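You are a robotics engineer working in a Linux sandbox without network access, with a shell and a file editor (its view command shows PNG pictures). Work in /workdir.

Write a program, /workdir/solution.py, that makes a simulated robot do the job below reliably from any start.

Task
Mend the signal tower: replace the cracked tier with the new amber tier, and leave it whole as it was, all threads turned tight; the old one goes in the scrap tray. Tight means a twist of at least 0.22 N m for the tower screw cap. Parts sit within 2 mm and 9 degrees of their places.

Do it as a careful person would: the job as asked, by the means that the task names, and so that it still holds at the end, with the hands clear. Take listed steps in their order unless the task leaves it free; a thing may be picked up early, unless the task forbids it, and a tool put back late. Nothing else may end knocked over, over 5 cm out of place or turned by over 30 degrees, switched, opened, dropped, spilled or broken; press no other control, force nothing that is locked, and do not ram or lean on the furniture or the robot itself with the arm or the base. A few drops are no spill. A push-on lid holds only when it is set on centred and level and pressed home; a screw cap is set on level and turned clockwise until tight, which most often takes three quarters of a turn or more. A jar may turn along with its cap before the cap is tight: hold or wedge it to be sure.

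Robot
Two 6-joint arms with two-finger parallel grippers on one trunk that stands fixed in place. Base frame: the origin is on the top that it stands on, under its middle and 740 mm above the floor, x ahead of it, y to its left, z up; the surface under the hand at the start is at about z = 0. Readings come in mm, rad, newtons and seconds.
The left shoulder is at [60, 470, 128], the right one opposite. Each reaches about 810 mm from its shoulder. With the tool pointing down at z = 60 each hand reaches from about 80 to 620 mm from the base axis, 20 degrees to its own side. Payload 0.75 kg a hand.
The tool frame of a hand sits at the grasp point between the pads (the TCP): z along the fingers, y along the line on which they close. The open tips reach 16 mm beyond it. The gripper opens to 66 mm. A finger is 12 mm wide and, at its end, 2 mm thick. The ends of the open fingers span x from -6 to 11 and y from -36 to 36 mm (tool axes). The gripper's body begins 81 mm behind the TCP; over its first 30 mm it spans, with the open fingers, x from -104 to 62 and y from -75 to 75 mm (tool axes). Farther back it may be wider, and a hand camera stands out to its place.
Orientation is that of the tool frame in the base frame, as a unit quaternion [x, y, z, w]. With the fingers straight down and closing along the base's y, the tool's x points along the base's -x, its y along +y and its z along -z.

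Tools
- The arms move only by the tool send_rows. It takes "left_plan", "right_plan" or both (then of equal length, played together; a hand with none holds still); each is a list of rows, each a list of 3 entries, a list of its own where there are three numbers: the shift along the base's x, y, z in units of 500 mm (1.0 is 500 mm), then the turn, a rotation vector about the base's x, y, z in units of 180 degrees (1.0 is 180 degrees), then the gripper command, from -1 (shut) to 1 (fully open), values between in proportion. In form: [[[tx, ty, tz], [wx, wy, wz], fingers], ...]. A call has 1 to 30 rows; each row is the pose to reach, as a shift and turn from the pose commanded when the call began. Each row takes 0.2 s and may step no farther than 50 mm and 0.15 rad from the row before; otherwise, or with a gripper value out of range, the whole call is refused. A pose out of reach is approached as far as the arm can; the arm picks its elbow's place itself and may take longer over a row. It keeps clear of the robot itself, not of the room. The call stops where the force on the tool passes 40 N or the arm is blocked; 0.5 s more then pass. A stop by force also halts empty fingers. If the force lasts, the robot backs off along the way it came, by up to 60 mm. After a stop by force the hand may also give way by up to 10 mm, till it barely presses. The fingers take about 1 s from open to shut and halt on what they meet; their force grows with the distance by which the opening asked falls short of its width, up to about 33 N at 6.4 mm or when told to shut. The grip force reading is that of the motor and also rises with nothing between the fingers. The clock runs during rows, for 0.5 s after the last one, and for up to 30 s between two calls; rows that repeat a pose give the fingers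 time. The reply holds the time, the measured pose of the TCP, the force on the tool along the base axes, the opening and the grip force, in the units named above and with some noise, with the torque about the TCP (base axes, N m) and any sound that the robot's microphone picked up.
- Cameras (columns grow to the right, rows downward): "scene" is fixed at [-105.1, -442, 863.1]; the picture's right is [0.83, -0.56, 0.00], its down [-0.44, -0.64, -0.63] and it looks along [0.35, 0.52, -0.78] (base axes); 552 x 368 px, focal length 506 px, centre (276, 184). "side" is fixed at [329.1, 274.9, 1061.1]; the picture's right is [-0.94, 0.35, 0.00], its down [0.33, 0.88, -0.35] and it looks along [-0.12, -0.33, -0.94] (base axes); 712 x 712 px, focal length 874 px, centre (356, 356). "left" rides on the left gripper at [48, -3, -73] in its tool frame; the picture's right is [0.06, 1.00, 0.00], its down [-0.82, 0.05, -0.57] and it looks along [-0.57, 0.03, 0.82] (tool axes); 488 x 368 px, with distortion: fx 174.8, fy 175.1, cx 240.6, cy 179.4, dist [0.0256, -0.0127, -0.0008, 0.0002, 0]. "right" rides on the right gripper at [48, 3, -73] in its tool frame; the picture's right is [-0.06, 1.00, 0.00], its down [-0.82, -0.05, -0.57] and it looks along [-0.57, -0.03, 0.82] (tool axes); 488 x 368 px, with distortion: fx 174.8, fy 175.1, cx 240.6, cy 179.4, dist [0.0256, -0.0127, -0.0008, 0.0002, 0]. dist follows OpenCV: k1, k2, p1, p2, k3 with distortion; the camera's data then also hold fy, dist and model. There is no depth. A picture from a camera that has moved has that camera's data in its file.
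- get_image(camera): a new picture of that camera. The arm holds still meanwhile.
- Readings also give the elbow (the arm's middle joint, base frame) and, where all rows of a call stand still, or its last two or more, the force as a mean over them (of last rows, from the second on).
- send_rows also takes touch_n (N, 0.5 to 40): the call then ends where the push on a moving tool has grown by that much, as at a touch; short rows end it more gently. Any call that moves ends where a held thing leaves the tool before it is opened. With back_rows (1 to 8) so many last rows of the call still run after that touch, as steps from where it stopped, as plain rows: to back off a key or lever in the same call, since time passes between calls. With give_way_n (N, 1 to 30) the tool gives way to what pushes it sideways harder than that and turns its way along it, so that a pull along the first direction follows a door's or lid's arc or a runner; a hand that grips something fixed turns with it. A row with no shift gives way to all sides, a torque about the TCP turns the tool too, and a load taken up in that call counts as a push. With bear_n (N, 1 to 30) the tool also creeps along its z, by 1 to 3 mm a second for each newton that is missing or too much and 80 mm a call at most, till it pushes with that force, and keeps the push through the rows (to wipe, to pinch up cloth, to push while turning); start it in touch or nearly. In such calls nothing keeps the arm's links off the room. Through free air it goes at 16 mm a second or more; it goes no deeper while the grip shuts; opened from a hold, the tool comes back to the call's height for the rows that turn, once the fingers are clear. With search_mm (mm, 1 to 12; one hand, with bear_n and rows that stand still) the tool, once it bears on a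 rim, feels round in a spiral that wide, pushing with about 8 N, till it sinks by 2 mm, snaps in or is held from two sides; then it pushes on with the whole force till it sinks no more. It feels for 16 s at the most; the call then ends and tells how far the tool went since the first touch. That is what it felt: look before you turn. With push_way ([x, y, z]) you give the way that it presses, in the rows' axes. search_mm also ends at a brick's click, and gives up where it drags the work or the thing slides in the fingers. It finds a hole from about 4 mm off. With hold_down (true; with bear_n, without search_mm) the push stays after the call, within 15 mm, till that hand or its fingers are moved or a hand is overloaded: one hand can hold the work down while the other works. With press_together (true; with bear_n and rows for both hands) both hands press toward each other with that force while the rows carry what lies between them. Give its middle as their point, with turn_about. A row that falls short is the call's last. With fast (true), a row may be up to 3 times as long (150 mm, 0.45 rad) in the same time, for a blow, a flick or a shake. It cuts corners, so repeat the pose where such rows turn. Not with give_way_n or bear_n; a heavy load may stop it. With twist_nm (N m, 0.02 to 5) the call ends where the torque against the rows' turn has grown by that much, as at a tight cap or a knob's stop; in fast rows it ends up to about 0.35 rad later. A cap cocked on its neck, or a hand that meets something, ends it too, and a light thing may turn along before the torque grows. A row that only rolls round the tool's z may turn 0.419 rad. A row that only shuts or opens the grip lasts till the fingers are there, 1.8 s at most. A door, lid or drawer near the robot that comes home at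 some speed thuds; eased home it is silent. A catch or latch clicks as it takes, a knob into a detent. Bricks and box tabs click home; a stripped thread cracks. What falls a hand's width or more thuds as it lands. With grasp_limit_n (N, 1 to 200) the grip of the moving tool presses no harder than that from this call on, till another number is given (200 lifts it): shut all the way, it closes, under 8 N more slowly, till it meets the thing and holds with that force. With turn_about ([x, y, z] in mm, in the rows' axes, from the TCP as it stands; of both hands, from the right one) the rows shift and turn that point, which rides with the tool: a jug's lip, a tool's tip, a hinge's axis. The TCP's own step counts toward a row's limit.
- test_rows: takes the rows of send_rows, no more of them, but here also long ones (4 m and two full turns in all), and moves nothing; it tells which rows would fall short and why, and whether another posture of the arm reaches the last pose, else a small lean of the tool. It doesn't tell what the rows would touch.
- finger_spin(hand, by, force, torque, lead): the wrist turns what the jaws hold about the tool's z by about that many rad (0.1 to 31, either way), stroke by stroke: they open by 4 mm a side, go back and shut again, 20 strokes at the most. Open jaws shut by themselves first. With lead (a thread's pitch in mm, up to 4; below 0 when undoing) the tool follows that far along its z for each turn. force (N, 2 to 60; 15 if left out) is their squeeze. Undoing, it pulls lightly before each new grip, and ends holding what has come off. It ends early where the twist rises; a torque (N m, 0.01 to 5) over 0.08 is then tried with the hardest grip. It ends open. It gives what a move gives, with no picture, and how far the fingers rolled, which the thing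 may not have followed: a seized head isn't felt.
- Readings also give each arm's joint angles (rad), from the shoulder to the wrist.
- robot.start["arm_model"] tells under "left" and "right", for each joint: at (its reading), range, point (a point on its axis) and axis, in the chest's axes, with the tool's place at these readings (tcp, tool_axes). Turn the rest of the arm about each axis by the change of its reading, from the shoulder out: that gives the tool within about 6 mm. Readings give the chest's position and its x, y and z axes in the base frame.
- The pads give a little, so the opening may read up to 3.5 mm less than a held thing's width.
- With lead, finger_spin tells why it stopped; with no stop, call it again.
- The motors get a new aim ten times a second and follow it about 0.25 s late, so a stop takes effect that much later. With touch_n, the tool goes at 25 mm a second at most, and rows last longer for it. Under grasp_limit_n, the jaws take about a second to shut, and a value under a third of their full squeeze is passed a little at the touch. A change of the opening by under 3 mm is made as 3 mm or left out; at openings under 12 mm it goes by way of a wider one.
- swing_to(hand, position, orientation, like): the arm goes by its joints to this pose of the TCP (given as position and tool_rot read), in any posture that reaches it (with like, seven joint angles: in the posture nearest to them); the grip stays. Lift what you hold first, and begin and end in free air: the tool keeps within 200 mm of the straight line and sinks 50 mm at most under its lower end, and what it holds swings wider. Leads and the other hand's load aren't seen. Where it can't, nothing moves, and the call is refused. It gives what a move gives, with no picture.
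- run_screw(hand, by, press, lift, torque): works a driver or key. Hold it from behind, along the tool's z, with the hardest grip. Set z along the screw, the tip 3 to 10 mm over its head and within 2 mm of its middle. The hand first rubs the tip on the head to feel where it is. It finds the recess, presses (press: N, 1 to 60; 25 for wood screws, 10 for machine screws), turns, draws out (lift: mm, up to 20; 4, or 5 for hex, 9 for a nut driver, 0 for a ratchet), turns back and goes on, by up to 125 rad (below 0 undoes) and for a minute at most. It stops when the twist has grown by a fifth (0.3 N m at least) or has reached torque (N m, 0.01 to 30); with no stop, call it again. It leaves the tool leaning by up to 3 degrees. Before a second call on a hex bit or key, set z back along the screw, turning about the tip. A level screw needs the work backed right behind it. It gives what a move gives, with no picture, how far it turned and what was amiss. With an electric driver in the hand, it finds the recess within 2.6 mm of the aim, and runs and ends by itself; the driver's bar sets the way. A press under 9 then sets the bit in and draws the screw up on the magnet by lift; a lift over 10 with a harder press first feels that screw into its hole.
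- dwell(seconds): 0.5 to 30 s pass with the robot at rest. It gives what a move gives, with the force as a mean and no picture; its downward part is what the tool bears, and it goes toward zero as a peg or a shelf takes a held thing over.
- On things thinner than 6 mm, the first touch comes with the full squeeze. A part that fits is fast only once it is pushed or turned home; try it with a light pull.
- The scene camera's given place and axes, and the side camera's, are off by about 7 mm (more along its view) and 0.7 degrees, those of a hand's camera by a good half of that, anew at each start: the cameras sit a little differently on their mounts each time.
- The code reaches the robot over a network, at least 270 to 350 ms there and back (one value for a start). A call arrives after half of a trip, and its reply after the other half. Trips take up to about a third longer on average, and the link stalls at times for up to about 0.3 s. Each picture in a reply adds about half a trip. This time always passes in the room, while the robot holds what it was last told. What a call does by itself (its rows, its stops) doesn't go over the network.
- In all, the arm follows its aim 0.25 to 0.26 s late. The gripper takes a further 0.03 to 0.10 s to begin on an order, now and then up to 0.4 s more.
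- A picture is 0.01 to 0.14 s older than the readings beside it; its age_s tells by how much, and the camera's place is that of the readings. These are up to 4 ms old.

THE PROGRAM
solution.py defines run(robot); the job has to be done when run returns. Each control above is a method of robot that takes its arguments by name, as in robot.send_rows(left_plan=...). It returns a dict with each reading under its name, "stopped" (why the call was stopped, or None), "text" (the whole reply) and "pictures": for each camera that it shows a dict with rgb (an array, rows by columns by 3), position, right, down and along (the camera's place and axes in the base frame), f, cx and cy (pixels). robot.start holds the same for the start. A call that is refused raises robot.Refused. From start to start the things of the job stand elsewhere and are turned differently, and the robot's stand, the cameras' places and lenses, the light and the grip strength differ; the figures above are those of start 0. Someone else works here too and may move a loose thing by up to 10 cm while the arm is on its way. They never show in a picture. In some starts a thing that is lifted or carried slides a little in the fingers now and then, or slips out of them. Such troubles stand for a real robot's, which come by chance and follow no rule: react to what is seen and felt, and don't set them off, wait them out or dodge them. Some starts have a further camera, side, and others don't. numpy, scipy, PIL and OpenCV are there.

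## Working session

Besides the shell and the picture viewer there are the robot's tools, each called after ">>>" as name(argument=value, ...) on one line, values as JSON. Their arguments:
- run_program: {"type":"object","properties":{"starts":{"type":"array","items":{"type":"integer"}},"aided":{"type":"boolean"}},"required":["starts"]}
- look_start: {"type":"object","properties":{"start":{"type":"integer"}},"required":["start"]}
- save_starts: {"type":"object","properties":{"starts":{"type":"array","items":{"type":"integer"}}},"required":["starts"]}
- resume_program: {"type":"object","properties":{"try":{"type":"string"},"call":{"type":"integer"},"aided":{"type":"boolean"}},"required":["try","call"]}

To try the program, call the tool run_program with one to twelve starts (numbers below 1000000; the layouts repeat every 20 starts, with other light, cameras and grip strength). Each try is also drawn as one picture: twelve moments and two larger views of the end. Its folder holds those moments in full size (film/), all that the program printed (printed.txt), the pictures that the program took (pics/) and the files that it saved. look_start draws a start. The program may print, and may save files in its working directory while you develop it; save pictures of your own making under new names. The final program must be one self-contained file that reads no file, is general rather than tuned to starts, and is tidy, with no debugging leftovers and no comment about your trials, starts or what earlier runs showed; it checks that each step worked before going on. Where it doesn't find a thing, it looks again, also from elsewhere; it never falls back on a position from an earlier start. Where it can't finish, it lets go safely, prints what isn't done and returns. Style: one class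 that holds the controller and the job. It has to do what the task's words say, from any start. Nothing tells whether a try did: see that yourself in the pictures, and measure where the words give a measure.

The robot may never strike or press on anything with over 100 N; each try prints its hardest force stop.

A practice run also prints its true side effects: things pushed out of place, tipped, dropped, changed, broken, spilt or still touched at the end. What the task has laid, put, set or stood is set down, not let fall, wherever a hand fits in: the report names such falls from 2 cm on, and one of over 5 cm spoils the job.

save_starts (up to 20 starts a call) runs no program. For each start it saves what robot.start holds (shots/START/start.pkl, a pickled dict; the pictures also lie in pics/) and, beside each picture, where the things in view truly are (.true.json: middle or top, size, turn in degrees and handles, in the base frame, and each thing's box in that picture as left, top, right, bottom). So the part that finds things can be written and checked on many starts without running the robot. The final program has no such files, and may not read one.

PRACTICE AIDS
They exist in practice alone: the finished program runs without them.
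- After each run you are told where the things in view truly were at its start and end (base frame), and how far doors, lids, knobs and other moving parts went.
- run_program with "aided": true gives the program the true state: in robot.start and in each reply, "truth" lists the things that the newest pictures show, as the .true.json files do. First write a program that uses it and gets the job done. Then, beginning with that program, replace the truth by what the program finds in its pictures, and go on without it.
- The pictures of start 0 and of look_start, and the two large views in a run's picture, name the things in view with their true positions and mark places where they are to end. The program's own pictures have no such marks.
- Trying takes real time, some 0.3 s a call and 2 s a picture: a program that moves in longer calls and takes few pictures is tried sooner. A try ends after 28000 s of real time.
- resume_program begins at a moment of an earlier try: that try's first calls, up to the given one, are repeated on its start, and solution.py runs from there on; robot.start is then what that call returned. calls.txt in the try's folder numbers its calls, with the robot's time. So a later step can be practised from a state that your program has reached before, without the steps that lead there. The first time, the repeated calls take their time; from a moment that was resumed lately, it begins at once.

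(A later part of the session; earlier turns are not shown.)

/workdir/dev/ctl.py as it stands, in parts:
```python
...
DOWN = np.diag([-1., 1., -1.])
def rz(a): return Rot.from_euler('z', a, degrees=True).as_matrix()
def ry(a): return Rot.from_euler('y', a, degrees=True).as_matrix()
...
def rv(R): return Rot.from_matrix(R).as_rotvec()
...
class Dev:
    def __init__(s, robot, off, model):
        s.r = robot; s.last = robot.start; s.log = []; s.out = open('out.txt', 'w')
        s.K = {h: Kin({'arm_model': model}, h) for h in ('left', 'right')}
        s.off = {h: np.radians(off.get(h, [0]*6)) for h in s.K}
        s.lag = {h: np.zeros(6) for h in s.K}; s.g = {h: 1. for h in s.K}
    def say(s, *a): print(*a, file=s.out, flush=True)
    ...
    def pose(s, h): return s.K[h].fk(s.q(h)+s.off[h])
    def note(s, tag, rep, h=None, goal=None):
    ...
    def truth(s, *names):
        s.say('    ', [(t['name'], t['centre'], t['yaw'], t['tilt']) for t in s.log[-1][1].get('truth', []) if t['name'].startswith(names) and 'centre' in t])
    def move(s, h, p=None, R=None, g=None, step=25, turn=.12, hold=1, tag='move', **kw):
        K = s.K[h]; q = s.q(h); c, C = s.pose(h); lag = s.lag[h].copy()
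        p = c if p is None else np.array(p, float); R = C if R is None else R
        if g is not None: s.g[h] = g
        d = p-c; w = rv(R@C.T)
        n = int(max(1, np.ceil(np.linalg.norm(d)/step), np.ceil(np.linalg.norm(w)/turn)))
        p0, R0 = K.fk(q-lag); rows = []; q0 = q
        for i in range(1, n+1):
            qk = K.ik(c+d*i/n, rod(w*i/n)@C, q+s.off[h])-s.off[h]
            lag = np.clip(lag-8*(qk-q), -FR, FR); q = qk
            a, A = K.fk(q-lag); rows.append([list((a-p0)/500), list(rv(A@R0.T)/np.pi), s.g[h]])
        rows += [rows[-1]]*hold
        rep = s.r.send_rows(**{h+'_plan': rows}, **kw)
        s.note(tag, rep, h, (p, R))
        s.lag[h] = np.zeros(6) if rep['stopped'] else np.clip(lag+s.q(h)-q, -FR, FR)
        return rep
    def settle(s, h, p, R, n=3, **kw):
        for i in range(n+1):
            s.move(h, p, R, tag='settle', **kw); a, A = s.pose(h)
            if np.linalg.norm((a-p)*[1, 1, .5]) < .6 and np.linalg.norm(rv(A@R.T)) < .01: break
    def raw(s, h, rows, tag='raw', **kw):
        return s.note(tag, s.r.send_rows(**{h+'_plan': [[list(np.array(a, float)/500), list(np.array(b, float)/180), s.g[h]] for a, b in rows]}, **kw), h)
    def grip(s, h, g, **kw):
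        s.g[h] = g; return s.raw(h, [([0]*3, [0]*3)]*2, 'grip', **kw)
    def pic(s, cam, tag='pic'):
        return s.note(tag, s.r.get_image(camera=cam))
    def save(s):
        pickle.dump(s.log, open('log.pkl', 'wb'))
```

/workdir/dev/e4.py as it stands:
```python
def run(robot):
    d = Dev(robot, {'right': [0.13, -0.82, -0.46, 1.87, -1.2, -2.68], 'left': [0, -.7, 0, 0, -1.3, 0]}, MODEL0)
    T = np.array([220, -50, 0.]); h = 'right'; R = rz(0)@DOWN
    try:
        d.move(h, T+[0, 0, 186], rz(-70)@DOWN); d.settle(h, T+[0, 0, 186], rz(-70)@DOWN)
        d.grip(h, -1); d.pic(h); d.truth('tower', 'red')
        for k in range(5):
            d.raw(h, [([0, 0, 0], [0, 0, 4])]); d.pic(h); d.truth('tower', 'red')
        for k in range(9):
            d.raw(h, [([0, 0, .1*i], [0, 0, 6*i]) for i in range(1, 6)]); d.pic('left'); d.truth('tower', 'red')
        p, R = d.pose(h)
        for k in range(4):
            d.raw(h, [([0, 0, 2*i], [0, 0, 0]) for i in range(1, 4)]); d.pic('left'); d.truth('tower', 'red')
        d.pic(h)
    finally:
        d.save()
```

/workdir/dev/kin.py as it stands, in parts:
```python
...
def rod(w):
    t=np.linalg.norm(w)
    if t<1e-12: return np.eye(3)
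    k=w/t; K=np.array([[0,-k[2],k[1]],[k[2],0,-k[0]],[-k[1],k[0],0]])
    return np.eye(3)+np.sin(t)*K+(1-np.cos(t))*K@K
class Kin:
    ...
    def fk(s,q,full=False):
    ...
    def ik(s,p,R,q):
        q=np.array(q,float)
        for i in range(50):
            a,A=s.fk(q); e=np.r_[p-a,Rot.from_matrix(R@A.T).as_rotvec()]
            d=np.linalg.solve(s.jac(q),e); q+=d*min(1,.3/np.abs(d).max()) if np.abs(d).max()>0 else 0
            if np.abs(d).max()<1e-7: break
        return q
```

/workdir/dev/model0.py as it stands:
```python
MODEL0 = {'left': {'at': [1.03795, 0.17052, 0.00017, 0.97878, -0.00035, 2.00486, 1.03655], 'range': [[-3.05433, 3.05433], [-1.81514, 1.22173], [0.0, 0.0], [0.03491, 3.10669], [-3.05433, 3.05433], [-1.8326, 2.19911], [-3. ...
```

View /workdir/dev/a.png

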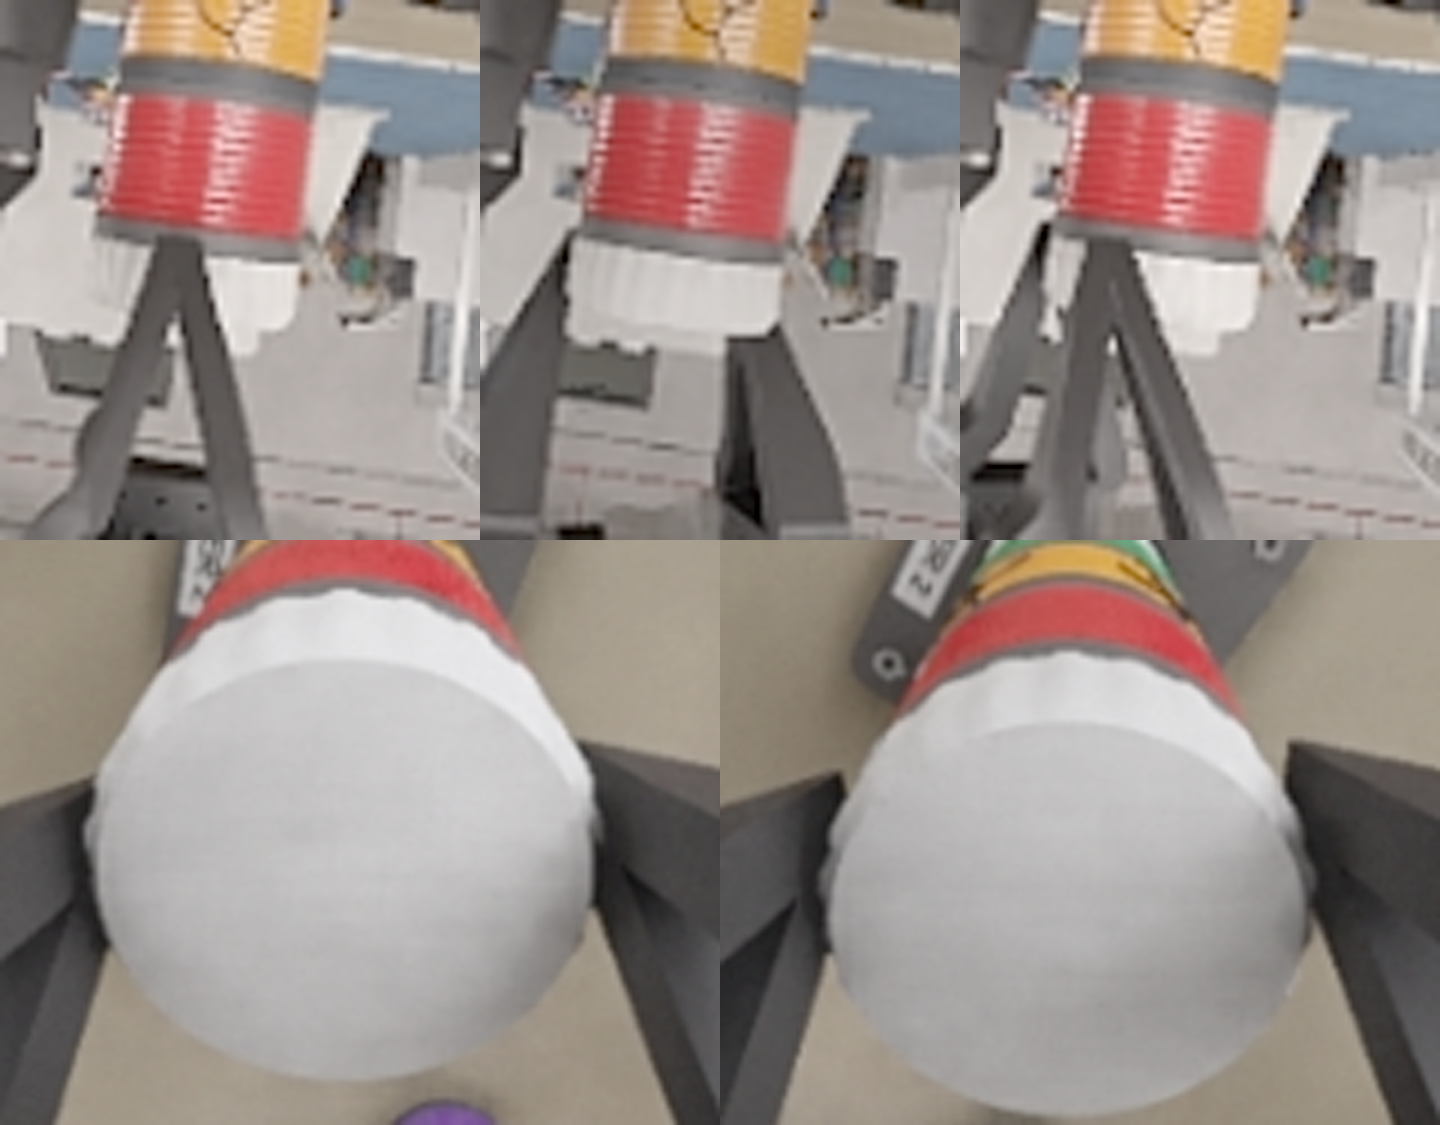

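```bash
cd /workdir; cat > dev/show.sh <<'E'
cat runs/$1/out.txt | sed -E -e "s/'red tier'/red/; s/'tower screw cap'/cap/; s/'cracked tier'/crk/; s/'amber tier'/amb/; s/'green tier'/grn/; s/\.0([],])/\1/g; s/\['stops so far[^]]*\]//; s/; the commanded pose is now the measured one//; s/\(the readings are from after the stop\)//" | paste -sd' ' | sed -E 's/ ([0-9]+ (raw|grip|settle|move|bear|dwell|search))/\n\1/g; s/  +/ /g'
E
sed -i 's/T+\[0, 0, 186\]/T+[0, 0, 191]/g' dev/e4.py; sed -i 's/for k in range(5):/for k in range(4):/' dev/e4.py
cat dev/kin.py dev/model0.py dev/ctl.py dev/e4.py > solution.py
```

```text
(no output)
```

>>> resume_program(try="runs/004_start0", call=11, aided=true)

```text
start 0: the program ran to its end; ended at 64 s after 42 calls; force stops 1, the hardest at 40 N; side effects: tw cap is still touched; picture: runs/006_start0/film.png
truly, at the start (base frame, mm): green tier middle [220.0, -50.0, 65.0], turned -90.0 degrees; amber tier middle [101.0, -24.0, 23.0], turned 144.0 degrees; red tier middle [220.0, -50.0, 145.0], turned -90.0 degrees; tower screw cap middle [220.0, -50.0, 177.0], turned -90.0 degrees; cracked tier middle [220.0, -50.0, 105.0], turned -90.0 degrees; scrap top [270.0, 190.0, 4.0], turned -87.0 degrees; scrap tray middle [270.0, 190.0, 20.0], turned -87.0 degrees; purple tier middle [330.0, -275.0, 23.0], turned -20.0 degrees; signal tower leaflet middle [551.0, 72.0, 133.0], turned -74.0 degrees; blue tier middle [260.0, -350.0, 23.0], turned -120.0 degrees
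truly, at the end (base frame, mm): green tier middle [220.0, -50.0, 65.0], turned -85.0 degrees; amber tier middle [101.0, -24.0, 23.0], turned 144.0 degrees; red tier middle [220.0, -50.0, 145.0], turned -74.0 degrees; tower screw cap middle [220.0, -50.0, 178.0], turned -163.0 degrees; cracked tier middle [220.0, -50.0, 105.0], turned -80.0 degrees; scrap top [270.0, 190.0, 4.0], turned -87.0 degrees; scrap tray middle [270.0, 190.0, 20.0], turned -87.0 degrees; purple tier middle [330.0, -275.0, 23.0], turned -20.0 degrees; signal tower leaflet middle [551.0, 72.0, 133.0], turned -74.0 degrees; blue tier middle [260.0, -350.0, 23.0], turned -120.0 degrees
```

```bash
cd /workdir; bash dev/show.sh 006_start0
```

```text
1 move 20.0 [220.4 -49.6 207.9] yaw -70 err [ 0.41 0.4 16.93] [-1.03 -2.97 0.06] F [-3.9, -10.8, -5.1] T [0.19, -0.08, 0.03] w 65.9 0.1 
2 settle 21.3 [219.8 -48. 194.9] yaw -71 err [-0.2 1.96 3.89] [ 0.15 -0.44 -0.68] F [2.4, 6.8, 3.6] T [-0.21, 0.03, 0] w 65.9 0.1 
3 settle 22.6 [220.4 -49.7 188.5] yaw -70 err [ 0.4 0.33 -2.51] [-0.03 0.22 0.27] F [3.1, 10, 2.6] T [-0.23, 0.03, -0.03] w 65.9 0.0 
4 settle 23.8 [219.3 -50.2 189.5] yaw -70 err [-0.73 -0.21 -1.54] [-0.19 0.2 0.44] F [-1.5, -4.2, -5.1] T [0.19, -0.1, 0.04] w 65.9 0.1 
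5 settle 25.1 [219.7 -49.9 190. ] yaw -70 err [-0.33 0.09 -1.04] [-0.19 0.21 0.03] F [-2.5, -3.2, -4.1] T [0.12, 0, 0.05] w 65.9 0.1 
6 grip 27.1 [220.6 -49.9 190.2] yaw -70 z [-0.07 -0.01] F [0.5, 0, 1.1] T [0.17, -0.12, 0.09] w 52.5 32.7 [(red, [220, -50, 145], -90, 0), (cap, [220, -50, 177], -90, 0)]
8 raw 28.7 [220.6 -49.9 190.2] yaw -67 z [-0.23 -0.11] F [-0.1, 2.7, 0.2] T [-0.04, 0.05, -0.22] w 52.5 32.7 [(red, [220, -50, 145], -90, 0), (cap, [220, -50, 177], -87, 0)]
10 raw 30.2 [220.6 -49.9 190.2] yaw -63 z [-0.12 -0.09] F [0.9, 2.6, 3.2] T [-0.01, 0.04, -0.19] w 52.5 33.1 [(red, [220, -50, 145], -90, 0), (cap, [220, -50, 177], -83, 0)]
12 raw 31.8 [220.6 -49.9 190.2] yaw -59 z [-0.17 -0.1 ] F [0.8, 2.5, 2.6] T [0.01, 0.06, -0.18] w 52.5 32.4 [(red, [220, -50, 145], -90, 0), (cap, [220, -50, 177], -79, 0)]
14 raw 33.4 [220.6 -49.9 190.2] yaw -55 z [-0.06 -0.07] F [0.3, 2.4, 2.7] T [0.02, 0.09, -0.17] w 52.5 33.4 [(red, [220, -50, 145], -90, 0), (cap, [220, -50, 177], -75, 0)]
16 raw 35.8 [220.5 -50. 190.3] yaw -25 z [-0.39 0.52] F [3.3, 7.4, 5.1] T [-0.94, 0.21, -0.05] w 52.5 33.0 [(red, [220, -50, 145], -90, 0), (cap, [220, -50, 177], -45, 0)]
18 raw 38.2 [220.5 -50.2 190.6] yaw 5 z [-0.57 1.39] F [2.6, 8.4, 5.1] T [-1.14, 0.1, -0.1] w 52.5 32.8 [(red, [221, -50, 145], -82, 0), (cap, [220, -50, 177], -15, 0)]
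20 raw 40.6 [220.7 -50.3 191. ] yaw 35 z [-1.18 1.81] F [-0.1, 7.5, 3.6] T [-0.9, -0.31, -0.09] w 52.5 33.1 [(red, [221, -50, 145], -78, 0), (cap, [220, -50, 177], 16, 0)]
22 raw 43.0 [220.7 -50.3 191.2] yaw 65 z [-1.86 2.09] F [-2.2, -0.7, -3.6] T [-0.36, -0.8, -0.09] w 52.5 33.0 [(red, [220, -50, 145], -74, 0), (cap, [220, -50, 177], 46, 0)]
24 raw 45.4 [220.9 -50.3 191.4] yaw 95 z [-2.63 2.07] F [-3.6, -6.9, -19] T [0.09, -0.35, -0.06] w 52.5 33.1 [(red, [220, -50, 145], -74, 0), (cap, [220, -50, 177], 76, 0)]
26 raw 47.7 [221.1 -50.1 191.6] yaw 125 z [-3.4 1.32] F [-2.4, -7.1, -18] T [-0.02, 0.2, -0.05] w 52.5 32.5 [(red, [220, -50, 145], -74, 0), (cap, [220, -50, 178], 106, 0)]
28 raw 50.1 [221. -50. 191.9] yaw 155 z [-3.36 0.21] F [0, -1.1, -10.4] T [-0.57, 0.24, -0.08] w 52.5 33.1 [(red, [220, -50, 145], -74, 0), (cap, [220, -50, 178], 136, 0)]
30 raw 52.5 [221.3 -49.7 192.5] yaw -175 z [-3.01 -0.6 ] F [-4.3, -8.7, -19.1] T [0.08, -0.13, -0.03] w 52.5 33.2 [(red, [220, -50, 145], -74, 0), (cap, [220, -50, 178], 166, 0)]
32 raw 54.9 [221. -49.4 192.8] yaw -145 z [-2.03 -1.06] F [-2.2, -4.8, -9.8] T [-0.02, -0.1, -0.07] w 52.5 33.0 [(red, [220, -50, 145], -74, 0), (cap, [220, -50, 178], -164, 0)]
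34 raw 56.9 [220.8 -49.5 192.8] yaw -145 z [-2.04 -1.42] F [-4.7, -10.6, -26.7] T [0.33, -0.17, -0.06] w 52.5 33.2 [(red, [220, -50, 145], -74, 0), (cap, [220, -50, 178], -164, 0)]
36 raw 58.8 [220.7 -49.4 193. ] yaw -145 z [-2.39 -2.25] F [-4.6, -13, -33.3] T [0.59, -0.02, -0.05] w 52.5 33.7 [(red, [220, -50, 145], -74, 0), (cap, [220, -50, 178], -164, 0)]
38 raw 60.9 [220.9 -49.4 193.1] yaw -145 z [-2.73 -2.71] F [0.3, -1.4, -3.3] T [0.26, 0.01, 0.01] w 52.5 33.2 stopped in row 3 (right hand): the force on the tool passed its limit at 40 N [(red, [220, -50, 145], -74, 0), (cap, [220, -50, 178], -163, 0)]
40 raw 62.9 [220.9 -49.3 193.1] yaw -145 z [-3.13 -2.94] F [-4, -11.8, -16.7] T [0.84, 0.12, -0.01] w 52.5 32.3 [(red, [220, -50, 145], -74, 0), (cap, [220, -50, 178], -163, 0)]
```

```bash
cd /workdir; cat >> dev/ctl.py <<'E'
    def roll(s, h, deg, dz=0, per=15, **kw):
        R = Rot.from_quat(s.last[h+'_tool_rot']).as_matrix(); n = int(np.ceil(abs(deg)/per))
        return s.raw(h, [(-R[:, 2]*dz*i/n, -R[:, 2]*deg*i/n) for i in range(1, n+1)], **kw)
E
cat > dev/e4.py <<'E'
def run(robot):
    d = Dev(robot, {'right': [0.13, -0.82, -0.46, 1.87, -1.2, -2.68], 'left': [0, -.7, 0, 0, -1.3, 0]}, MODEL0)
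    T = np.array([220, -50, 0.]); h = 'right'; R = rz(0)@DOWN
    try:
        d.g[h] = -1
        for stroke in range(3):
            for k in range(5):
                d.roll(h, 60, 1.0 if stroke+k else 3); d.pic('left'); d.truth('tower', 'red')
                if d.pose(h)[0][2] > 195: break
            z = d.pose(h)[0][2]
            d.raw(h, [([0, 0, 4], [0, 0, 0])]*2)
            if d.pose(h)[0][2] > z+2 or z > 195: break
            d.raw(h, [([0, 0, -9], [0, 0, 0])]*2)
            d.grip(h, 1); d.roll(h, -300, per=20); d.settle(h, T+[0, 0, 191+stroke+1], rz(-70)@DOWN); d.grip(h, -1)
        p, R = d.pose(h)
        d.move(h, p+[0, 0, 15], step=5); d.pic('left'); d.truth('tower', 'red')
        d.move(h, T+[0, 0, 260], step=10); d.pic('left'); d.pic(h)
    finally:
        d.save()
E
cat dev/kin.py dev/model0.py dev/ctl.py dev/e4.py > solution.py; grep -n "27.1" runs/006_start0/calls.txt
```

```text
17:17 27.1 s send_rows
```

>>> resume_program(try="runs/006_start0", call=17, aided=true)

```text
start 0: the program ran to its end; ended at 43 s after 14 calls; force stops 0; side effects: none; picture: runs/007_start0/film.png
truly, at the start (base frame, mm): green tier middle [220.0, -50.0, 65.0], turned -90.0 degrees; amber tier middle [101.0, -24.0, 23.0], turned 144.0 degrees; red tier middle [220.0, -50.0, 145.0], turned -90.0 degrees; tower screw cap middle [220.0, -50.0, 177.0], turned -90.0 degrees; cracked tier middle [220.0, -50.0, 105.0], turned -90.0 degrees; scrap top [270.0, 190.0, 4.0], turned -87.0 degrees; scrap tray middle [270.0, 190.0, 20.0], turned -87.0 degrees; purple tier middle [330.0, -275.0, 23.0], turned -20.0 degrees; signal tower leaflet middle [551.0, 72.0, 133.0], turned -74.0 degrees; blue tier middle [260.0, -350.0, 23.0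], turned -120.0 degrees
truly, at the end (base frame, mm): green tier middle [220.0, -50.0, 65.0], turned -90.0 degrees; amber tier middle [101.0, -24.0, 23.0], turned 144.0 degrees; red tier middle [220.0, -50.0, 145.0], turned -82.0 degrees; tower screw cap middle [220.0, -50.0, 178.0], turned 149.0 degrees; cracked tier middle [220.0, -50.0, 105.0], turned -88.0 degrees; scrap top [270.0, 190.0, 4.0], turned -87.0 degrees; scrap tray middle [270.0, 190.0, 20.0], turned -87.0 degrees; purple tier middle [330.0, -275.0, 23.0], turned -20.0 degrees; signal tower leaflet middle [551.0, 72.0, 133.0], turned -74.0 degrees; blue tier middle [260.0, -350.0, 23.0], turned -120.0 degrees
```

```bash
cd /workdir; bash dev/show.sh 007_start0 | grep -v settle
```

```text
1 raw 28.7 [220.8 -49.6 190.6] yaw -11 z [-2.02 -0.32] F [-4.2, -8.4, -14.3] T [-0.03, -0.23, -0.02] w 52.5 32.8 [(red, [220, -50, 145], -90, 0), (cap, [220, -50, 177], -31, 0)]
3 raw 31.1 [221. -49.5 192. ] yaw 49 z [-3.67 -1.35] F [-5.8, -6.9, -12.9] T [-0.54, -1.24, -0.09] w 52.5 32.7 [(red, [220, -50, 145], -90, 0), (cap, [220, -50, 177], 29, 0)]
5 raw 33.3 [222.4 -51.9 193.9] yaw 109 z [-6.38 -2.77] F [-5.7, -12.9, -19] T [0.15, -0.61, -0.05] w 52.9 32.4 [(red, [220, -50, 145], -82, 0), (cap, [220, -50, 177], 95, 0)]
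7 raw 35.5 [225. -49.8 195.5] yaw 168 z [-8.45 -2.93] F [-2.9, -8.7, -15.6] T [0.06, -0.3, -0.15] w 52.5 33.3 [(red, [220, -50, 145], -82, 0), (cap, [220, -50, 178], 155, 0)]
9 raw 37.2 [225. -49.8 195.7] yaw 169 z [-8.56 -3.18] F [-5.2, -10.6, -23.7] T [0.5, -0.38, -0.12] w 52.5 32.3 
10 move 39.5 [223.6 -45.3 210.9] yaw 169 err [-1.44 4.48 0.21] [0.1 0.81 0.19] F [2.1, 4.9, 2] T [-0.21, 0.03, 0.03] w 0.0 25.9 stopped in row 4 (right hand): the held thing left the tool ['stopped in row 4 (right hand): the held thing left the tool'] [(red, [220, -50, 145], -82, 0), (cap, [220, -50, 178], 149, 0)]
12 move 42.1 [220.1 -50.2 259.8] yaw 169 err [ 0.11 -0.16 -0.18] [-0.27 0.1 -0.11] F [-5.8, -13.5, -7.6] T [0.18, -0.17, -0.02] w 0.0 25.4 
```

```bash
cd /workdir; python3 - <<'E'
s=open('dev/ctl.py').read()
a=s.index("    def move(s"); b=s.index("    def settle(s"); c=s.index("    def raw(s"); e=s.index("    def grip(s"); f=s.index("    def roll(s")
new_move='''    def read(s, h): return np.array(s.last[h+'_position'], float), Rot.from_quat(s.last[h+'_tool_rot']).as_matrix()
    def swing(s, h, p, R):
        s.note('swing', s.r.swing_to(hand=h, position=list(map(float, p)), orientation=list(Rot.from_matrix(R).as_quat())), h)
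        s.cmd[h] = (np.array(p, float), R); s.say('    lag', np.degrees(s.lagof(h)))
    def lagof(s, h):
        q = s.q(h); return q-s.K[h].ik(*s.cmd[h], q)
    def send(s, h, poses, tag, goal=None, **kw):
        p0, R0 = s.cmd[h]
        rep = s.r.send_rows(**{h+'_plan': [[list((p-p0)/500), list(rv(R@R0.T)/np.pi), s.g[h]] for p, R in poses]}, **kw)
        s.note(tag, rep, h, goal)
        s.cmd[h] = s.read(h) if 'now the measured one' in rep['text'] else poses[-1]
        s.say('  lag', np.degrees(s.lagof(h)))
        rep['cmd'] = dict(s.cmd)
        return rep
    def move(s, h, p=None, R=None, g=None, step=20, turn=.11, hold=1, tag='move', learn=True, **kw):
        K = s.K[h]; q = s.q(h); c, C = s.pose(h); lag = s.lagof(h); lo, hi = s.band[h]
        p = c if p is None else np.array(p, float); R = C if R is None else R
        if g is not None: s.g[h] = g
        d = p-c; w = rv(R@C.T)
        n = int(max(1, np.ceil(np.linalg.norm(d)/step), np.ceil(np.linalg.norm(w)/turn)))
        poses = []; run = np.zeros(6)
        for i in range(1, n+1):
            qk = K.ik(c+d*i/n, rod(w*i/n)@C, q+s.off[h])-s.off[h]
            dq = qk-q; run = np.where(dq*run > 0, run+dq, dq)
            lag = np.where(dq > 0, np.maximum(lag-8*dq, np.minimum(lo, lag)), np.minimum(lag-8*dq, np.maximum(hi, lag))); q = qk
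            poses.append(K.fk(q-lag))
        rep = s.send(h, poses+[poses[-1]]*hold, tag, (p, R), **kw)
        if learn and not rep['stopped']:
            lag = s.lagof(h)
            lo[run > .02] += .5*(lag-lo)[run > .02]; hi[run < -.02] += .5*(lag-hi)[run < -.02]
        return rep
'''
new_raw='''    def raw(s, h, rows, tag='raw', **kw):
        p0, R0 = s.cmd[h]
        return s.send(h, [(p0+a, rod(np.radians(b))@R0) for a, b in rows], tag, **kw)
'''
s=s[:a]+new_move+s[b:c]+new_raw+s[e:]
s=s.replace("R = Rot.from_quat(s.last[h+'_tool_rot']).as_matrix(); n = int","R = s.cmd[h][1]; n = int")
s=s.replace("s.lag = {h: np.zeros(6) for h in s.K};","s.band = {h: np.radians([[-.15, -.6, -.1, -.1, -.3, -.15], [.15, 1.1, .8, .1, .2, .15]]) for h in s.K}; s.cmd = {h: s.read(h) for h in s.K};")
open('dev/ctl.py','w').write(s)
E
sed -i 's/|search))/|search|swing))/' dev/show.sh
cat > dev/e4.py <<'E'
def run(robot):
    d = Dev(robot, {'right': [0.13, -0.82, -0.46, 1.87, -1.2, -2.68], 'left': [0, -.7, 0, 0, -1.3, 0]}, MODEL0)
    T = np.array([220, -50, 0.]); h = 'right'; R = rz(0)@DOWN
    try:
        d.swing('left', [220, 200, 330], DOWN)
        d.move('left', [220, 90, 150], rz(-90)@ry(-50)@DOWN)
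        d.swing(h, T+[0, 0, 260], rz(-70)@DOWN)
        d.roll(h, 150); d.roll(h, 150); d.roll(h, -300, per=20)
        d.settle(h, T+[0, 0, 220], rz(-70)@DOWN); d.settle(h, T+[0, 0, 191], rz(-70)@DOWN); d.grip(h, -1)
        for stroke in range(3):
            for k in range(3):
                d.roll(h, 100, .5); d.pic('left'); d.truth('tower', 'red')
            z = d.pose(h)[0][2]
            d.raw(h, [([0, 0, 5], [0, 0, 0])]*2)
            if d.pose(h)[0][2] > z+2: break
            d.raw(h, [([0, 0, -5], [0, 0, 0])]*2)
            d.grip(h, 1); d.roll(h, -300, per=20); d.settle(h, T+[0, 0, 191+stroke+1], rz(-70)@DOWN); d.grip(h, -1)
        p, R = d.pose(h)
        d.move(h, p+[0, 0, 15], step=5); d.pic('left'); d.truth('tower', 'red')
        d.move(h, T+[0, 0, 240], step=10); d.pic('left'); d.pic(h)
    finally:
        d.save()
E
cat dev/kin.py dev/model0.py dev/ctl.py dev/e4.py > solution.py
```

```text
(no output)
```

>>> run_program(starts=[0], aided=true)

```text
start 0: the program crashed; ended at 70 s after 41 calls; force stops 1, the hardest at 41 N; side effects: tw cap is still touched; picture: runs/008_start0/film.png
truly, at the start (base frame, mm): green tier middle [220.0, -50.0, 65.0], turned -90.0 degrees; amber tier middle [101.0, -24.0, 23.0], turned 144.0 degrees; red tier middle [220.0, -50.0, 145.0], turned -90.0 degrees; tower screw cap middle [220.0, -50.0, 177.0], turned -90.0 degrees; cracked tier middle [220.0, -50.0, 105.0], turned -90.0 degrees; scrap top [270.0, 190.0, 4.0], turned -87.0 degrees; scrap tray middle [270.0, 190.0, 20.0], turned -87.0 degrees; purple tier middle [330.0, -275.0, 23.0], turned -20.0 degrees; signal tower leaflet middle [551.0, 72.0, 133.0], turned -74.0 degrees; blue tier middle [260.0, -350.0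, 23.0], turned -120.0 degrees
truly, at the end (base frame, mm): green tier middle [220.0, -50.0, 65.0], turned -96.0 degrees; amber tier middle [101.0, -24.0, 23.0], turned 144.0 degrees; red tier middle [220.0, -50.0, 145.0], turned -106.0 degrees; tower screw cap middle [220.0, -50.0, 178.0], turned 176.0 degrees; cracked tier middle [220.0, -50.0, 105.0], turned -101.0 degrees; scrap top [270.0, 190.0, 4.0], turned -87.0 degrees; scrap tray middle [270.0, 190.0, 20.0], turned -87.0 degrees; purple tier middle [330.0, -275.0, 23.0], turned -20.0 degrees; signal tower leaflet middle [551.0, 72.0, 133.0], turned -74.0 degrees; blue tier middle [260.0, -350.0, 23.0], turned -120.0 degrees
Traceback (most recent call last):
  File "solution.py", line 131, in run
    d.grip(h, 1); d.roll(h, -300, per=20); d.settle(h, T+[0, 0, 191+stroke+1], rz(-70)@DOWN); d.grip(h, -1)
                                           ~~~~~~~~^^^^^^^^^^^^^^^^^^^^^^^^^^^^^^^^^^^^^^^^^
  File "solution.py", line 101, in settle
    s.move(h, p, R, tag='settle', **kw); a, A = s.pose(h)
    ~~~~~~^^^^^^^^^^^^^^^^^^^^^^^^^^^^^
  File "solution.py", line 94, in move
    rep = s.send(h, poses+[poses[-1]]*hold, tag, (p, R), **kw)
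  File "solution.py", line 76, in send
    rep = s.r.send_rows(**{h+'_plan': [[list((p-p0)/500), list(rv(R@R0.T)/np.pi), s.g[h]] for p, R in poses]}, **kw)
Refused: row 1 steps farther than a row can; nothing moved
```

```bash
cd /workdir; bash dev/show.sh 008_start0 | sed -E 's/ w 65.9 0.[0-9]//'
```

```text
1 swing 1.3 [223.8 192.6 325.3] yaw 0 z [ 0.33 -0.46] F [4, -8.8, 5.7] T [0.2, 0.07, 0.06] lag [ 0.13 1.64 -0.09 -0.05 -0.11 0.11]
2 move 5.7 [219.2 90.3 144.4] yaw -90 err [-0.79 0.27 -5.62] [ 0.59 0.45 -0.17] F [-0.1, -1.6, 3.3] T [0.02, -0.14, 0.12] lag [ 0.16 0.07 0.08 0.13 -0.21 -0.18]
3 swing 7.7 [214.6 -44.7 268.2] yaw -67 z [-0.77 2.64] F [1.1, 2.7, 4.8] T [-0.18, 0.1, 0.03] lag [ 0.02 0.15 -0.08 -0.17 0.2 -0.22]
4 raw 10.7 [214.7 -44.2 265. ] yaw 83 z [-1.12 2.42] F [-2.4, -4.2, -0.7] T [0.07, -0.01, -0.06] lag [-0.08 0.37 0.22 0.08 0.02 0.24]
5 raw 13.5 [214.4 -44.2 264.9] yaw -127 z [-1.01 2.25] F [-2.3, -4.4, -1.3] T [0.15, -0.03, 0.02] lag [ 0.03 0.44 0.11 -0.09 0.18 0.47]
6 raw 17.4 [214.3 -44. 263.8] yaw -66 z [-0.94 2.2 ] F [-0.4, -1, 1.1] T [-0.22, 0.12, 0.04] lag [ 0.09 0.44 0.33 -0.17 -0.02 -0.89]
7 settle 19.1 [220.8 -49. 210. ] yaw -70 err [ 0.83 1.04 -10.03] [-1.12 0.32 -0.46] F [4.6, 10.2, 2.8] T [-0.07, 0.11, 0.01] lag [ 0.14 2.14 0.26 0.01 -0.04 -0.45]
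8 settle 20.4 [220. -50.6 217.5] yaw -70 err [-0.01 -0.6 -2.5 ] [-0.61 0.23 -0.27] F [0.4, -0.2, -4.7] T [0.18, -0.07, -0.03] lag [ 0.03 2.48 0.77 -0.1 0.05 0.39]
9 settle 21.6 [219. -50.3 221.8] yaw -70 err [-0.95 -0.28 1.8 ] [ 0.24 0.03 -0.04] F [4.2, 8.6, 0.8] T [-0.2, 0.05, 0.01] lag [-0.1 2.21 0.57 0.01 0.08 0.49]
10 settle 22.9 [220.9 -49.7 219.4] yaw -70 err [ 0.88 0.27 -0.62] [ 0.01 -0.1 0.3 ] F [-4.2, -9.7, -3.8] T [0.14, -0.05, 0] lag [ 0.1 0.13 0.8 -0.04 -0.09 0.13]
11 settle 24.5 [219.8 -50.1 189.8] yaw -70 err [-0.24 -0.12 -1.17] [-0.33 0.03 -0.13] F [4.1, 9.6, 3.8] T [-0.17, 0.06, 0.01] lag [-0.09 1.82 0. -0.19 0.28 -0.1 ]
12 settle 25.8 [220.7 -49. 188. ] yaw -70 err [ 0.7 1.03 -2.99] [0.06 0.16 0.17] F [3.3, 8.8, 2] T [-0.04, 0.02, 0.01] lag [ 0.04 2.09 0.17 -0.02 -0.16 -0.14]
13 settle 27.1 [219.9 -50.2 188.9] yaw -70 err [-0.12 -0.2 -2.07] [-0.45 0.26 -0.29] F [0.9, 1.7, -5.4] T [0.16, 0.01, 0.01] lag [-0.18 2.43 0.69 0.14 -0.01 -0.04]
14 settle 28.4 [220.2 -50.1 190.8] yaw -70 err [ 0.17 -0.13 -0.24] [-0.08 -0.01 -0.13] F [4.2, 11.7, 2.7] T [-0.17, 0.13, -0.06] lag [-0.19 2.47 0.03 0.09 0.22 0.28]
15 grip 30.4 [220.5 -50. 190.8] yaw -70 z [ 0.18 -0.05] F [5.5, 10.2, 1.3] T [-0.09, 0.5, -0.05] w 52.5 32.3 lag [-0.16 2.45 0.06 -0.05 0.13 0.15]
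16 raw 32.6 [220.5 -49.8 191. ] yaw 29 z [0.29 0.08] F [2.6, 5.7, 0.6] T [0.13, 0.23, -0.07] w 52.5 33.1 lag [-0.13 2.37 0.23 -0.11 -0.13 0.94] [(red, [220, -50, 145], -90, 0), (cap, [220, -50, 177], 9, 0)]
18 raw 35.4 [220.2 -49.7 191.3] yaw 130 z [0.16 0.16] F [0.8, 1.3, -6] T [0.18, 0.15, -0.04] w 52.5 32.8 lag [-0.16 2.34 0.31 0.04 -0.21 0.63] [(red, [220, -50, 145], -90, 0), (cap, [220, -50, 178], 110, 0)]
20 raw 38.2 [220.1 -50.1 191.7] yaw -130 z [0.12 0.16] F [2.4, 5.3, -0.6] T [0.11, 0.02, -0.04] w 52.5 33.4 lag [-0.18 2.26 0.45 0.08 -0.25 0.56] [(red, [220, -50, 145], -90, 0), (cap, [220, -50, 178], -150, 0)]
22 raw 39.9 [220. -50.1 191.7] yaw -130 z [0.27 0.1 ] F [-1.4, -4.4, -26.1] T [0.31, -0.04, -0.08] w 52.5 33.2 lag [-0.1 2.25 1.42 -0.08 -1.21 0.47]
23 raw 41.2 [220. -50.2 191.7] yaw -130 z [0.27 0.1 ] F [1.8, 3.3, -12.1] T [0.11, 0.15, -0.02] w 52.5 32.5 lag [-0.1 2.26 0.46 -0.08 -0.26 0.28]
24 grip 42.7 [219.6 -50.1 191.7] yaw -130 z [0.27 0.1 ] F [2.3, 3.8, -2.6] T [0.21, 0.02, -0.02] lag [-0.05 2.25 0.48 -0.08 -0.26 0.33]
25 raw 46.5 [219.3 -50.7 192.5] yaw -69 z [ 0.13 -0.14] F [3, 7.3, -0.2] T [-0.21, 0.1, 0.03] lag [-0.06 2.3 0.23 -0.04 0.21 -0.74]
26 settle 47.8 [220.4 -49.2 193.6] yaw -70 err [0.44 0.82 1.63] [ 0.36 -0.19 -0.38] F [-2.4, -5.4, -5.3] T [0.22, -0.08, 0.06] lag [ 0.16 1.21 0.65 -0.15 0.07 -0.36]
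27 settle 49.1 [220.4 -50.6 193.1] yaw -70 err [ 0.36 -0.57 1.08] [-0.01 0.08 -0.21] F [-1.1, -1.6, 1.3] T [0.21, -0.07, -0.01] lag [ 0.06 0.32 -0.07 -0.08 -0.09 0.26]
28 settle 50.3 [220.2 -49.6 189.1] yaw -70 err [ 0.18 0.4 -2.85] [-0.36 0.18 -0.04] F [0.1, 2.1, 4.2] T [-0.2, 0.1, -0.02] lag [-0.17 0.23 -0.12 0.1 0.23 0.28]
29 settle 51.6 [219.6 -49.1 187.9] yaw -70 err [-0.43 0.92 -4.15] [-0.36 0.18 0.27] F [3, 5.5, 0.9] T [0.1, -0.09, -0.05] lag [-0.1 2.08 -0.02 0.14 0.07 0.08]
30 grip 53.6 [220.5 -49.3 188. ] yaw -70 z [-0.18 -0.35] F [2.2, 5.4, 1.1] T [-0.05, 0, -0.01] w 52.5 32.7 lag [-0.22 2.1 -0.08 0.14 0.1 0.05]
31 raw 55.8 [209.1 -56.1 188.1] yaw 28 z [-1.58 -2.24] F [-9.1, -14.8, 3.8] T [0.28, 0.12, -0.54] w 48.5 30.9 lag [0.54 1.58 0.81 0.81 1.99 2.51] [(red, [220, -50, 146], -70, 1), (cap, [220, -50, 178], -73, 0)]
33 raw 58.6 [229.1 -60.8 188.6] yaw 128 z [ 0.56 -2.1 ] F [3.7, -11.4, -1] T [-0.38, 0.22, -0.16] w 47.7 27.9 lag [-1.19 1.49 0.94 -1.2 1.03 1.31] [(red, [220, -50, 146], -71, 0), (cap, [220, -50, 178], 27, 0)]
35 raw 61.1 [235.9 -48.8 189.3] yaw -177 z [2.06 0.94] F [-1.6, -6.2, -0.2] T [0.65, -0.13, 0.02] w 46.6 31.5 stopped in row 6 (right hand): the force on the tool passed its limit at 41 N lag [-0. -0. 0. -0. -0. 0.] [(red, [220, -50, 145], -74, 0), (cap, [220, -50, 178], 80, 0)]
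37 raw 62.9 [236.2 -48.9 189.3] yaw -178 z [1.94 0.7 ] F [-2.4, -6.8, -8] T [0.54, -0.09, -0.05] w 46.2 29.6 lag [-0.05 0.24 0.57 0.02 -0.54 0.56]
38 raw 64.2 [236.3 -48.9 189.3] yaw -178 z [1.94 0.7 ] F [1.6, 4.6, 0.4] T [-0.24, 0.11, -0.06] w 46.2 30.2 lag [-0.06 0.21 -0.34 0.02 0.4 0.5 ]
39 grip 65.8 [236.4 -48.6 187.8] yaw -178 z [1.94 0.81] F [3, 8.1, 3.7] T [-0.25, 0.03, -0.05] lag [-0.08 0.22 -0.04 0.07 -0.01 0.5 ]
40 raw 69.7 [228.6 -44.7 188.3] yaw -104 z [-0.25 0.7 ] F [-1.2, 10.6, 4.8] T [-0.18, 0.21, 0.01] lag [ 0.15 1.04 -1.42 2.06 1.46 -12.86]
```

```bash
cd /workdir; cat > dev/e5.py <<'E'
def run(robot):
    d = Dev(robot, {}, robot.start['arm_model'])
    h = 'right'; K = d.K[h]
    try:
        d.swing('left', [220, 300, 330], DOWN)
        d.swing(h, [200, -60, 280], rz(30)@DOWN)
        d.move(h, [200, -60, 250], rz(30)@DOWN)
        res = []
        for j, st, n in ((0, .08, 9), (1, .2, 14), (2, .12, 12), (3, .1, 8), (4, .1, 9)):
            for sg in (1, -1):
                qc = K.ik(*d.cmd[h], d.q(h)); qc[j] -= sg*np.radians(1.5 if j in (1, 2) else .6)
                d.send(h, [K.fk(qc)]*2, 'pre'); q0 = d.q(h); out = []
                lag0 = d.lagof(h)[j]
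                qc[j] += sg*np.radians([0, 1, .3, 0, 0][j])
                for k in range(n):
                    qc[j] += sg*np.radians(st); d.send(h, [K.fk(qc)], 'step'); out.append(np.degrees(d.lagof(h)[j]))
                res.append(f'j{j} {sg*st} lag0 {np.degrees(lag0):.2f} {np.array(out)}')
        open('res.txt', 'w').write('\n'.join(res)+'\n')
    finally:
        d.save()
E
cat dev/kin.py dev/ctl.py dev/e5.py > solution.py
```

```text
(no output)
```

>>> run_program(starts=[8,15], aided=true)

```text
start 8: the program ran to its end; ended at 125 s after 117 calls; force stops 0; side effects: none; picture: runs/009_start8/film.png
truly, at the start (base frame, mm): green tier middle [170.0, 0.0, 65.0], turned -90.0 degrees; amber tier middle [96.0, -84.0, 23.0], turned 91.0 degrees; red tier middle [170.0, 0.0, 145.0], turned -90.0 degrees; tower screw cap middle [170.0, 0.0, 177.0], turned -90.0 degrees; cracked tier middle [170.0, 0.0, 105.0], turned -90.0 degrees; scrap top [220.0, 240.0, 4.0], turned -87.0 degrees; signal tower leaflet middle [471.0, 309.0, 133.0], turned -86.0 degrees; scrap tray middle [220.0, 240.0, 20.0], turned -87.0 degrees; blue tier middle [210.0, -300.0, 23.0], turned -120.0 degrees; purple tier middle [280.0, -225.0, 23.0], turned -20.0 degrees
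truly, at the end (base frame, mm): green tier middle [170.0, 0.0, 65.0], turned -90.0 degrees; amber tier middle [96.0, -84.0, 23.0], turned 91.0 degrees; red tier middle [170.0, 0.0, 145.0], turned -90.0 degrees; tower screw cap middle [170.0, 0.0, 177.0], turned -90.0 degrees; cracked tier middle [170.0, 0.0, 105.0], turned -90.0 degrees; scrap top [220.0, 240.0, 4.0], turned -87.0 degrees; purple tier middle [280.0, -225.0, 23.0], turned -20.0 degrees; scrap tray middle [220.0, 240.0, 20.0], turned -87.0 degrees; blue tier middle [210.0, -300.0, 23.0], turned -120.0 degrees; signal tower leaflet middle [471.0, 309.0, 133.0], turned -86.0 degrees

start 15: the program ran to its end; ended at 135 s after 117 calls; force stops 0; side effects: none; picture: runs/009_start15/film.png
truly, at the start (base frame, mm): green tier middle [270.0, 0.0, 65.0], turned -90.0 degrees; amber tier middle [289.0, -116.0, 23.0], turned 32.0 degrees; red tier middle [270.0, 0.0, 145.0], turned -90.0 degrees; tower screw cap middle [270.0, 0.0, 177.0], turned -90.0 degrees; cracked tier middle [270.0, 0.0, 105.0], turned -90.0 degrees; scrap top [320.0, 240.0, 4.0], turned -87.0 degrees; blue tier middle [310.0, -300.0, 23.0], turned -120.0 degrees; scrap tray middle [320.0, 240.0, 20.0], turned -87.0 degrees; signal tower leaflet middle [534.0, 196.0, 133.0], turned -79.0 degrees; purple tier middle [380.0, -225.0, 23.0], turned -20.0 degrees
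truly, at the end (base frame, mm): green tier middle [270.0, 0.0, 65.0], turned -90.0 degrees; amber tier middle [289.0, -116.0, 23.0], turned 32.0 degrees; red tier middle [270.0, 0.0, 145.0], turned -90.0 degrees; tower screw cap middle [270.0, 0.0, 177.0], turned -90.0 degrees; cracked tier middle [270.0, 0.0, 105.0], turned -90.0 degrees; scrap top [320.0, 240.0, 4.0], turned -87.0 degrees; purple tier middle [380.0, -225.0, 23.0], turned -20.0 degrees; scrap tray middle [320.0, 240.0, 20.0], turned -87.0 degrees; blue tier middle [310.0, -300.0, 23.0], turned -120.0 degrees; signal tower leaflet middle [534.0, 196.0, 133.0], turned -79.0 degrees
```

```bash
cd /workdir; cat runs/009_start*/res.txt
```

```text
j0 0.08 lag0 0.16 [ 0.08 -0.   -0.03 -0.02 -0.09 -0.17 -0.19 -0.16 -0.24]
j0 -0.08 lag0 -0.01 [0.07 0.15 0.27 0.35 0.31 0.3  0.37 0.09 0.09]
j1 0.2 lag0 2.03 [ 0.78  0.58  0.41  0.27  0.1  -0.07  0.22  0.02 -0.1   0.2   0.02 -0.03  0.24  0.04]
j1 -0.2 lag0 0.34 [1.49 1.67 1.95 2.11 2.14 2.34 2.37 2.28 2.32 2.22 2.06 2.26 2.13 2.33]
j2 0.12 lag0 1.06 [0.74 0.62 0.5  0.22 0.1  0.14 0.15 0.06 0.12 0.   0.43 0.33]
j2 -0.12 lag0 0.05 [0.37 0.38 0.5  0.7  0.76 0.87 0.66 0.7  0.8  0.92 0.69 0.48]
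j3 0.1 lag0 0.38 [ 0.28  0.18  0.08 -0.02 -0.12 -0.22 -0.16 -0.26]
j3 -0.1 lag0 -0.19 [-0.09 -0.05  0.05  0.15  0.15  0.25  0.35  0.45]
j4 0.1 lag0 0.17 [ 0.07 -0.01 -0.11 -0.02 -0.12 -0.22 -0.32 -0.21 -0.31]
j4 -0.1 lag0 -0.23 [-0.14 -0.04  0.12  0.22  0.32  0.42  0.52  0.17  0.23]
j0 0.08 lag0 0.14 [ 0.02 -0.03 -0.1  -0.13  0.11  0.06  0.09  0.15  0.07]
j0 -0.08 lag0 0.02 [ 0.05  0.17  0.06  0.03 -0.01  0.04  0.01  0.09  0.18]
j1 0.2 lag0 2.41 [ 1.2   0.94  0.73  0.61  0.41  0.32  0.08  0.4   0.2  -0.06 -0.04 -0.12 -0.05 -0.1 ]
j1 -0.2 lag0 -0.25 [0.82 1.04 1.24 1.43 1.64 1.8  2.02 2.23 2.24 2.19 2.47 2.15 2.19 2.02]
j2 0.12 lag0 1.14 [0.78 0.66 0.54 0.4  0.35 0.24 0.17 0.43 0.48 0.36 0.24 0.12]
j2 -0.12 lag0 0.38 [0.82 0.92 0.86 0.79 0.71 0.93 1.11 1.14 0.79 0.89 0.54 0.72]
j3 0.1 lag0 0.21 [ 0.11  0.01 -0.09 -0.19 -0.03 -0.13 -0.23 -0.33]
j3 -0.1 lag0 -0.10 [0.   0.1  0.11 0.21 0.31 0.41 0.51 0.61]
j4 0.1 lag0 0.35 [ 0.26  0.17  0.07 -0.03 -0.1  -0.21 -0.29  0.14  0.2 ]
j4 -0.1 lag0 -0.32 [-0.22 -0.1   0.12  0.14  0.24  0.11  0.21  0.31  0.41]
```

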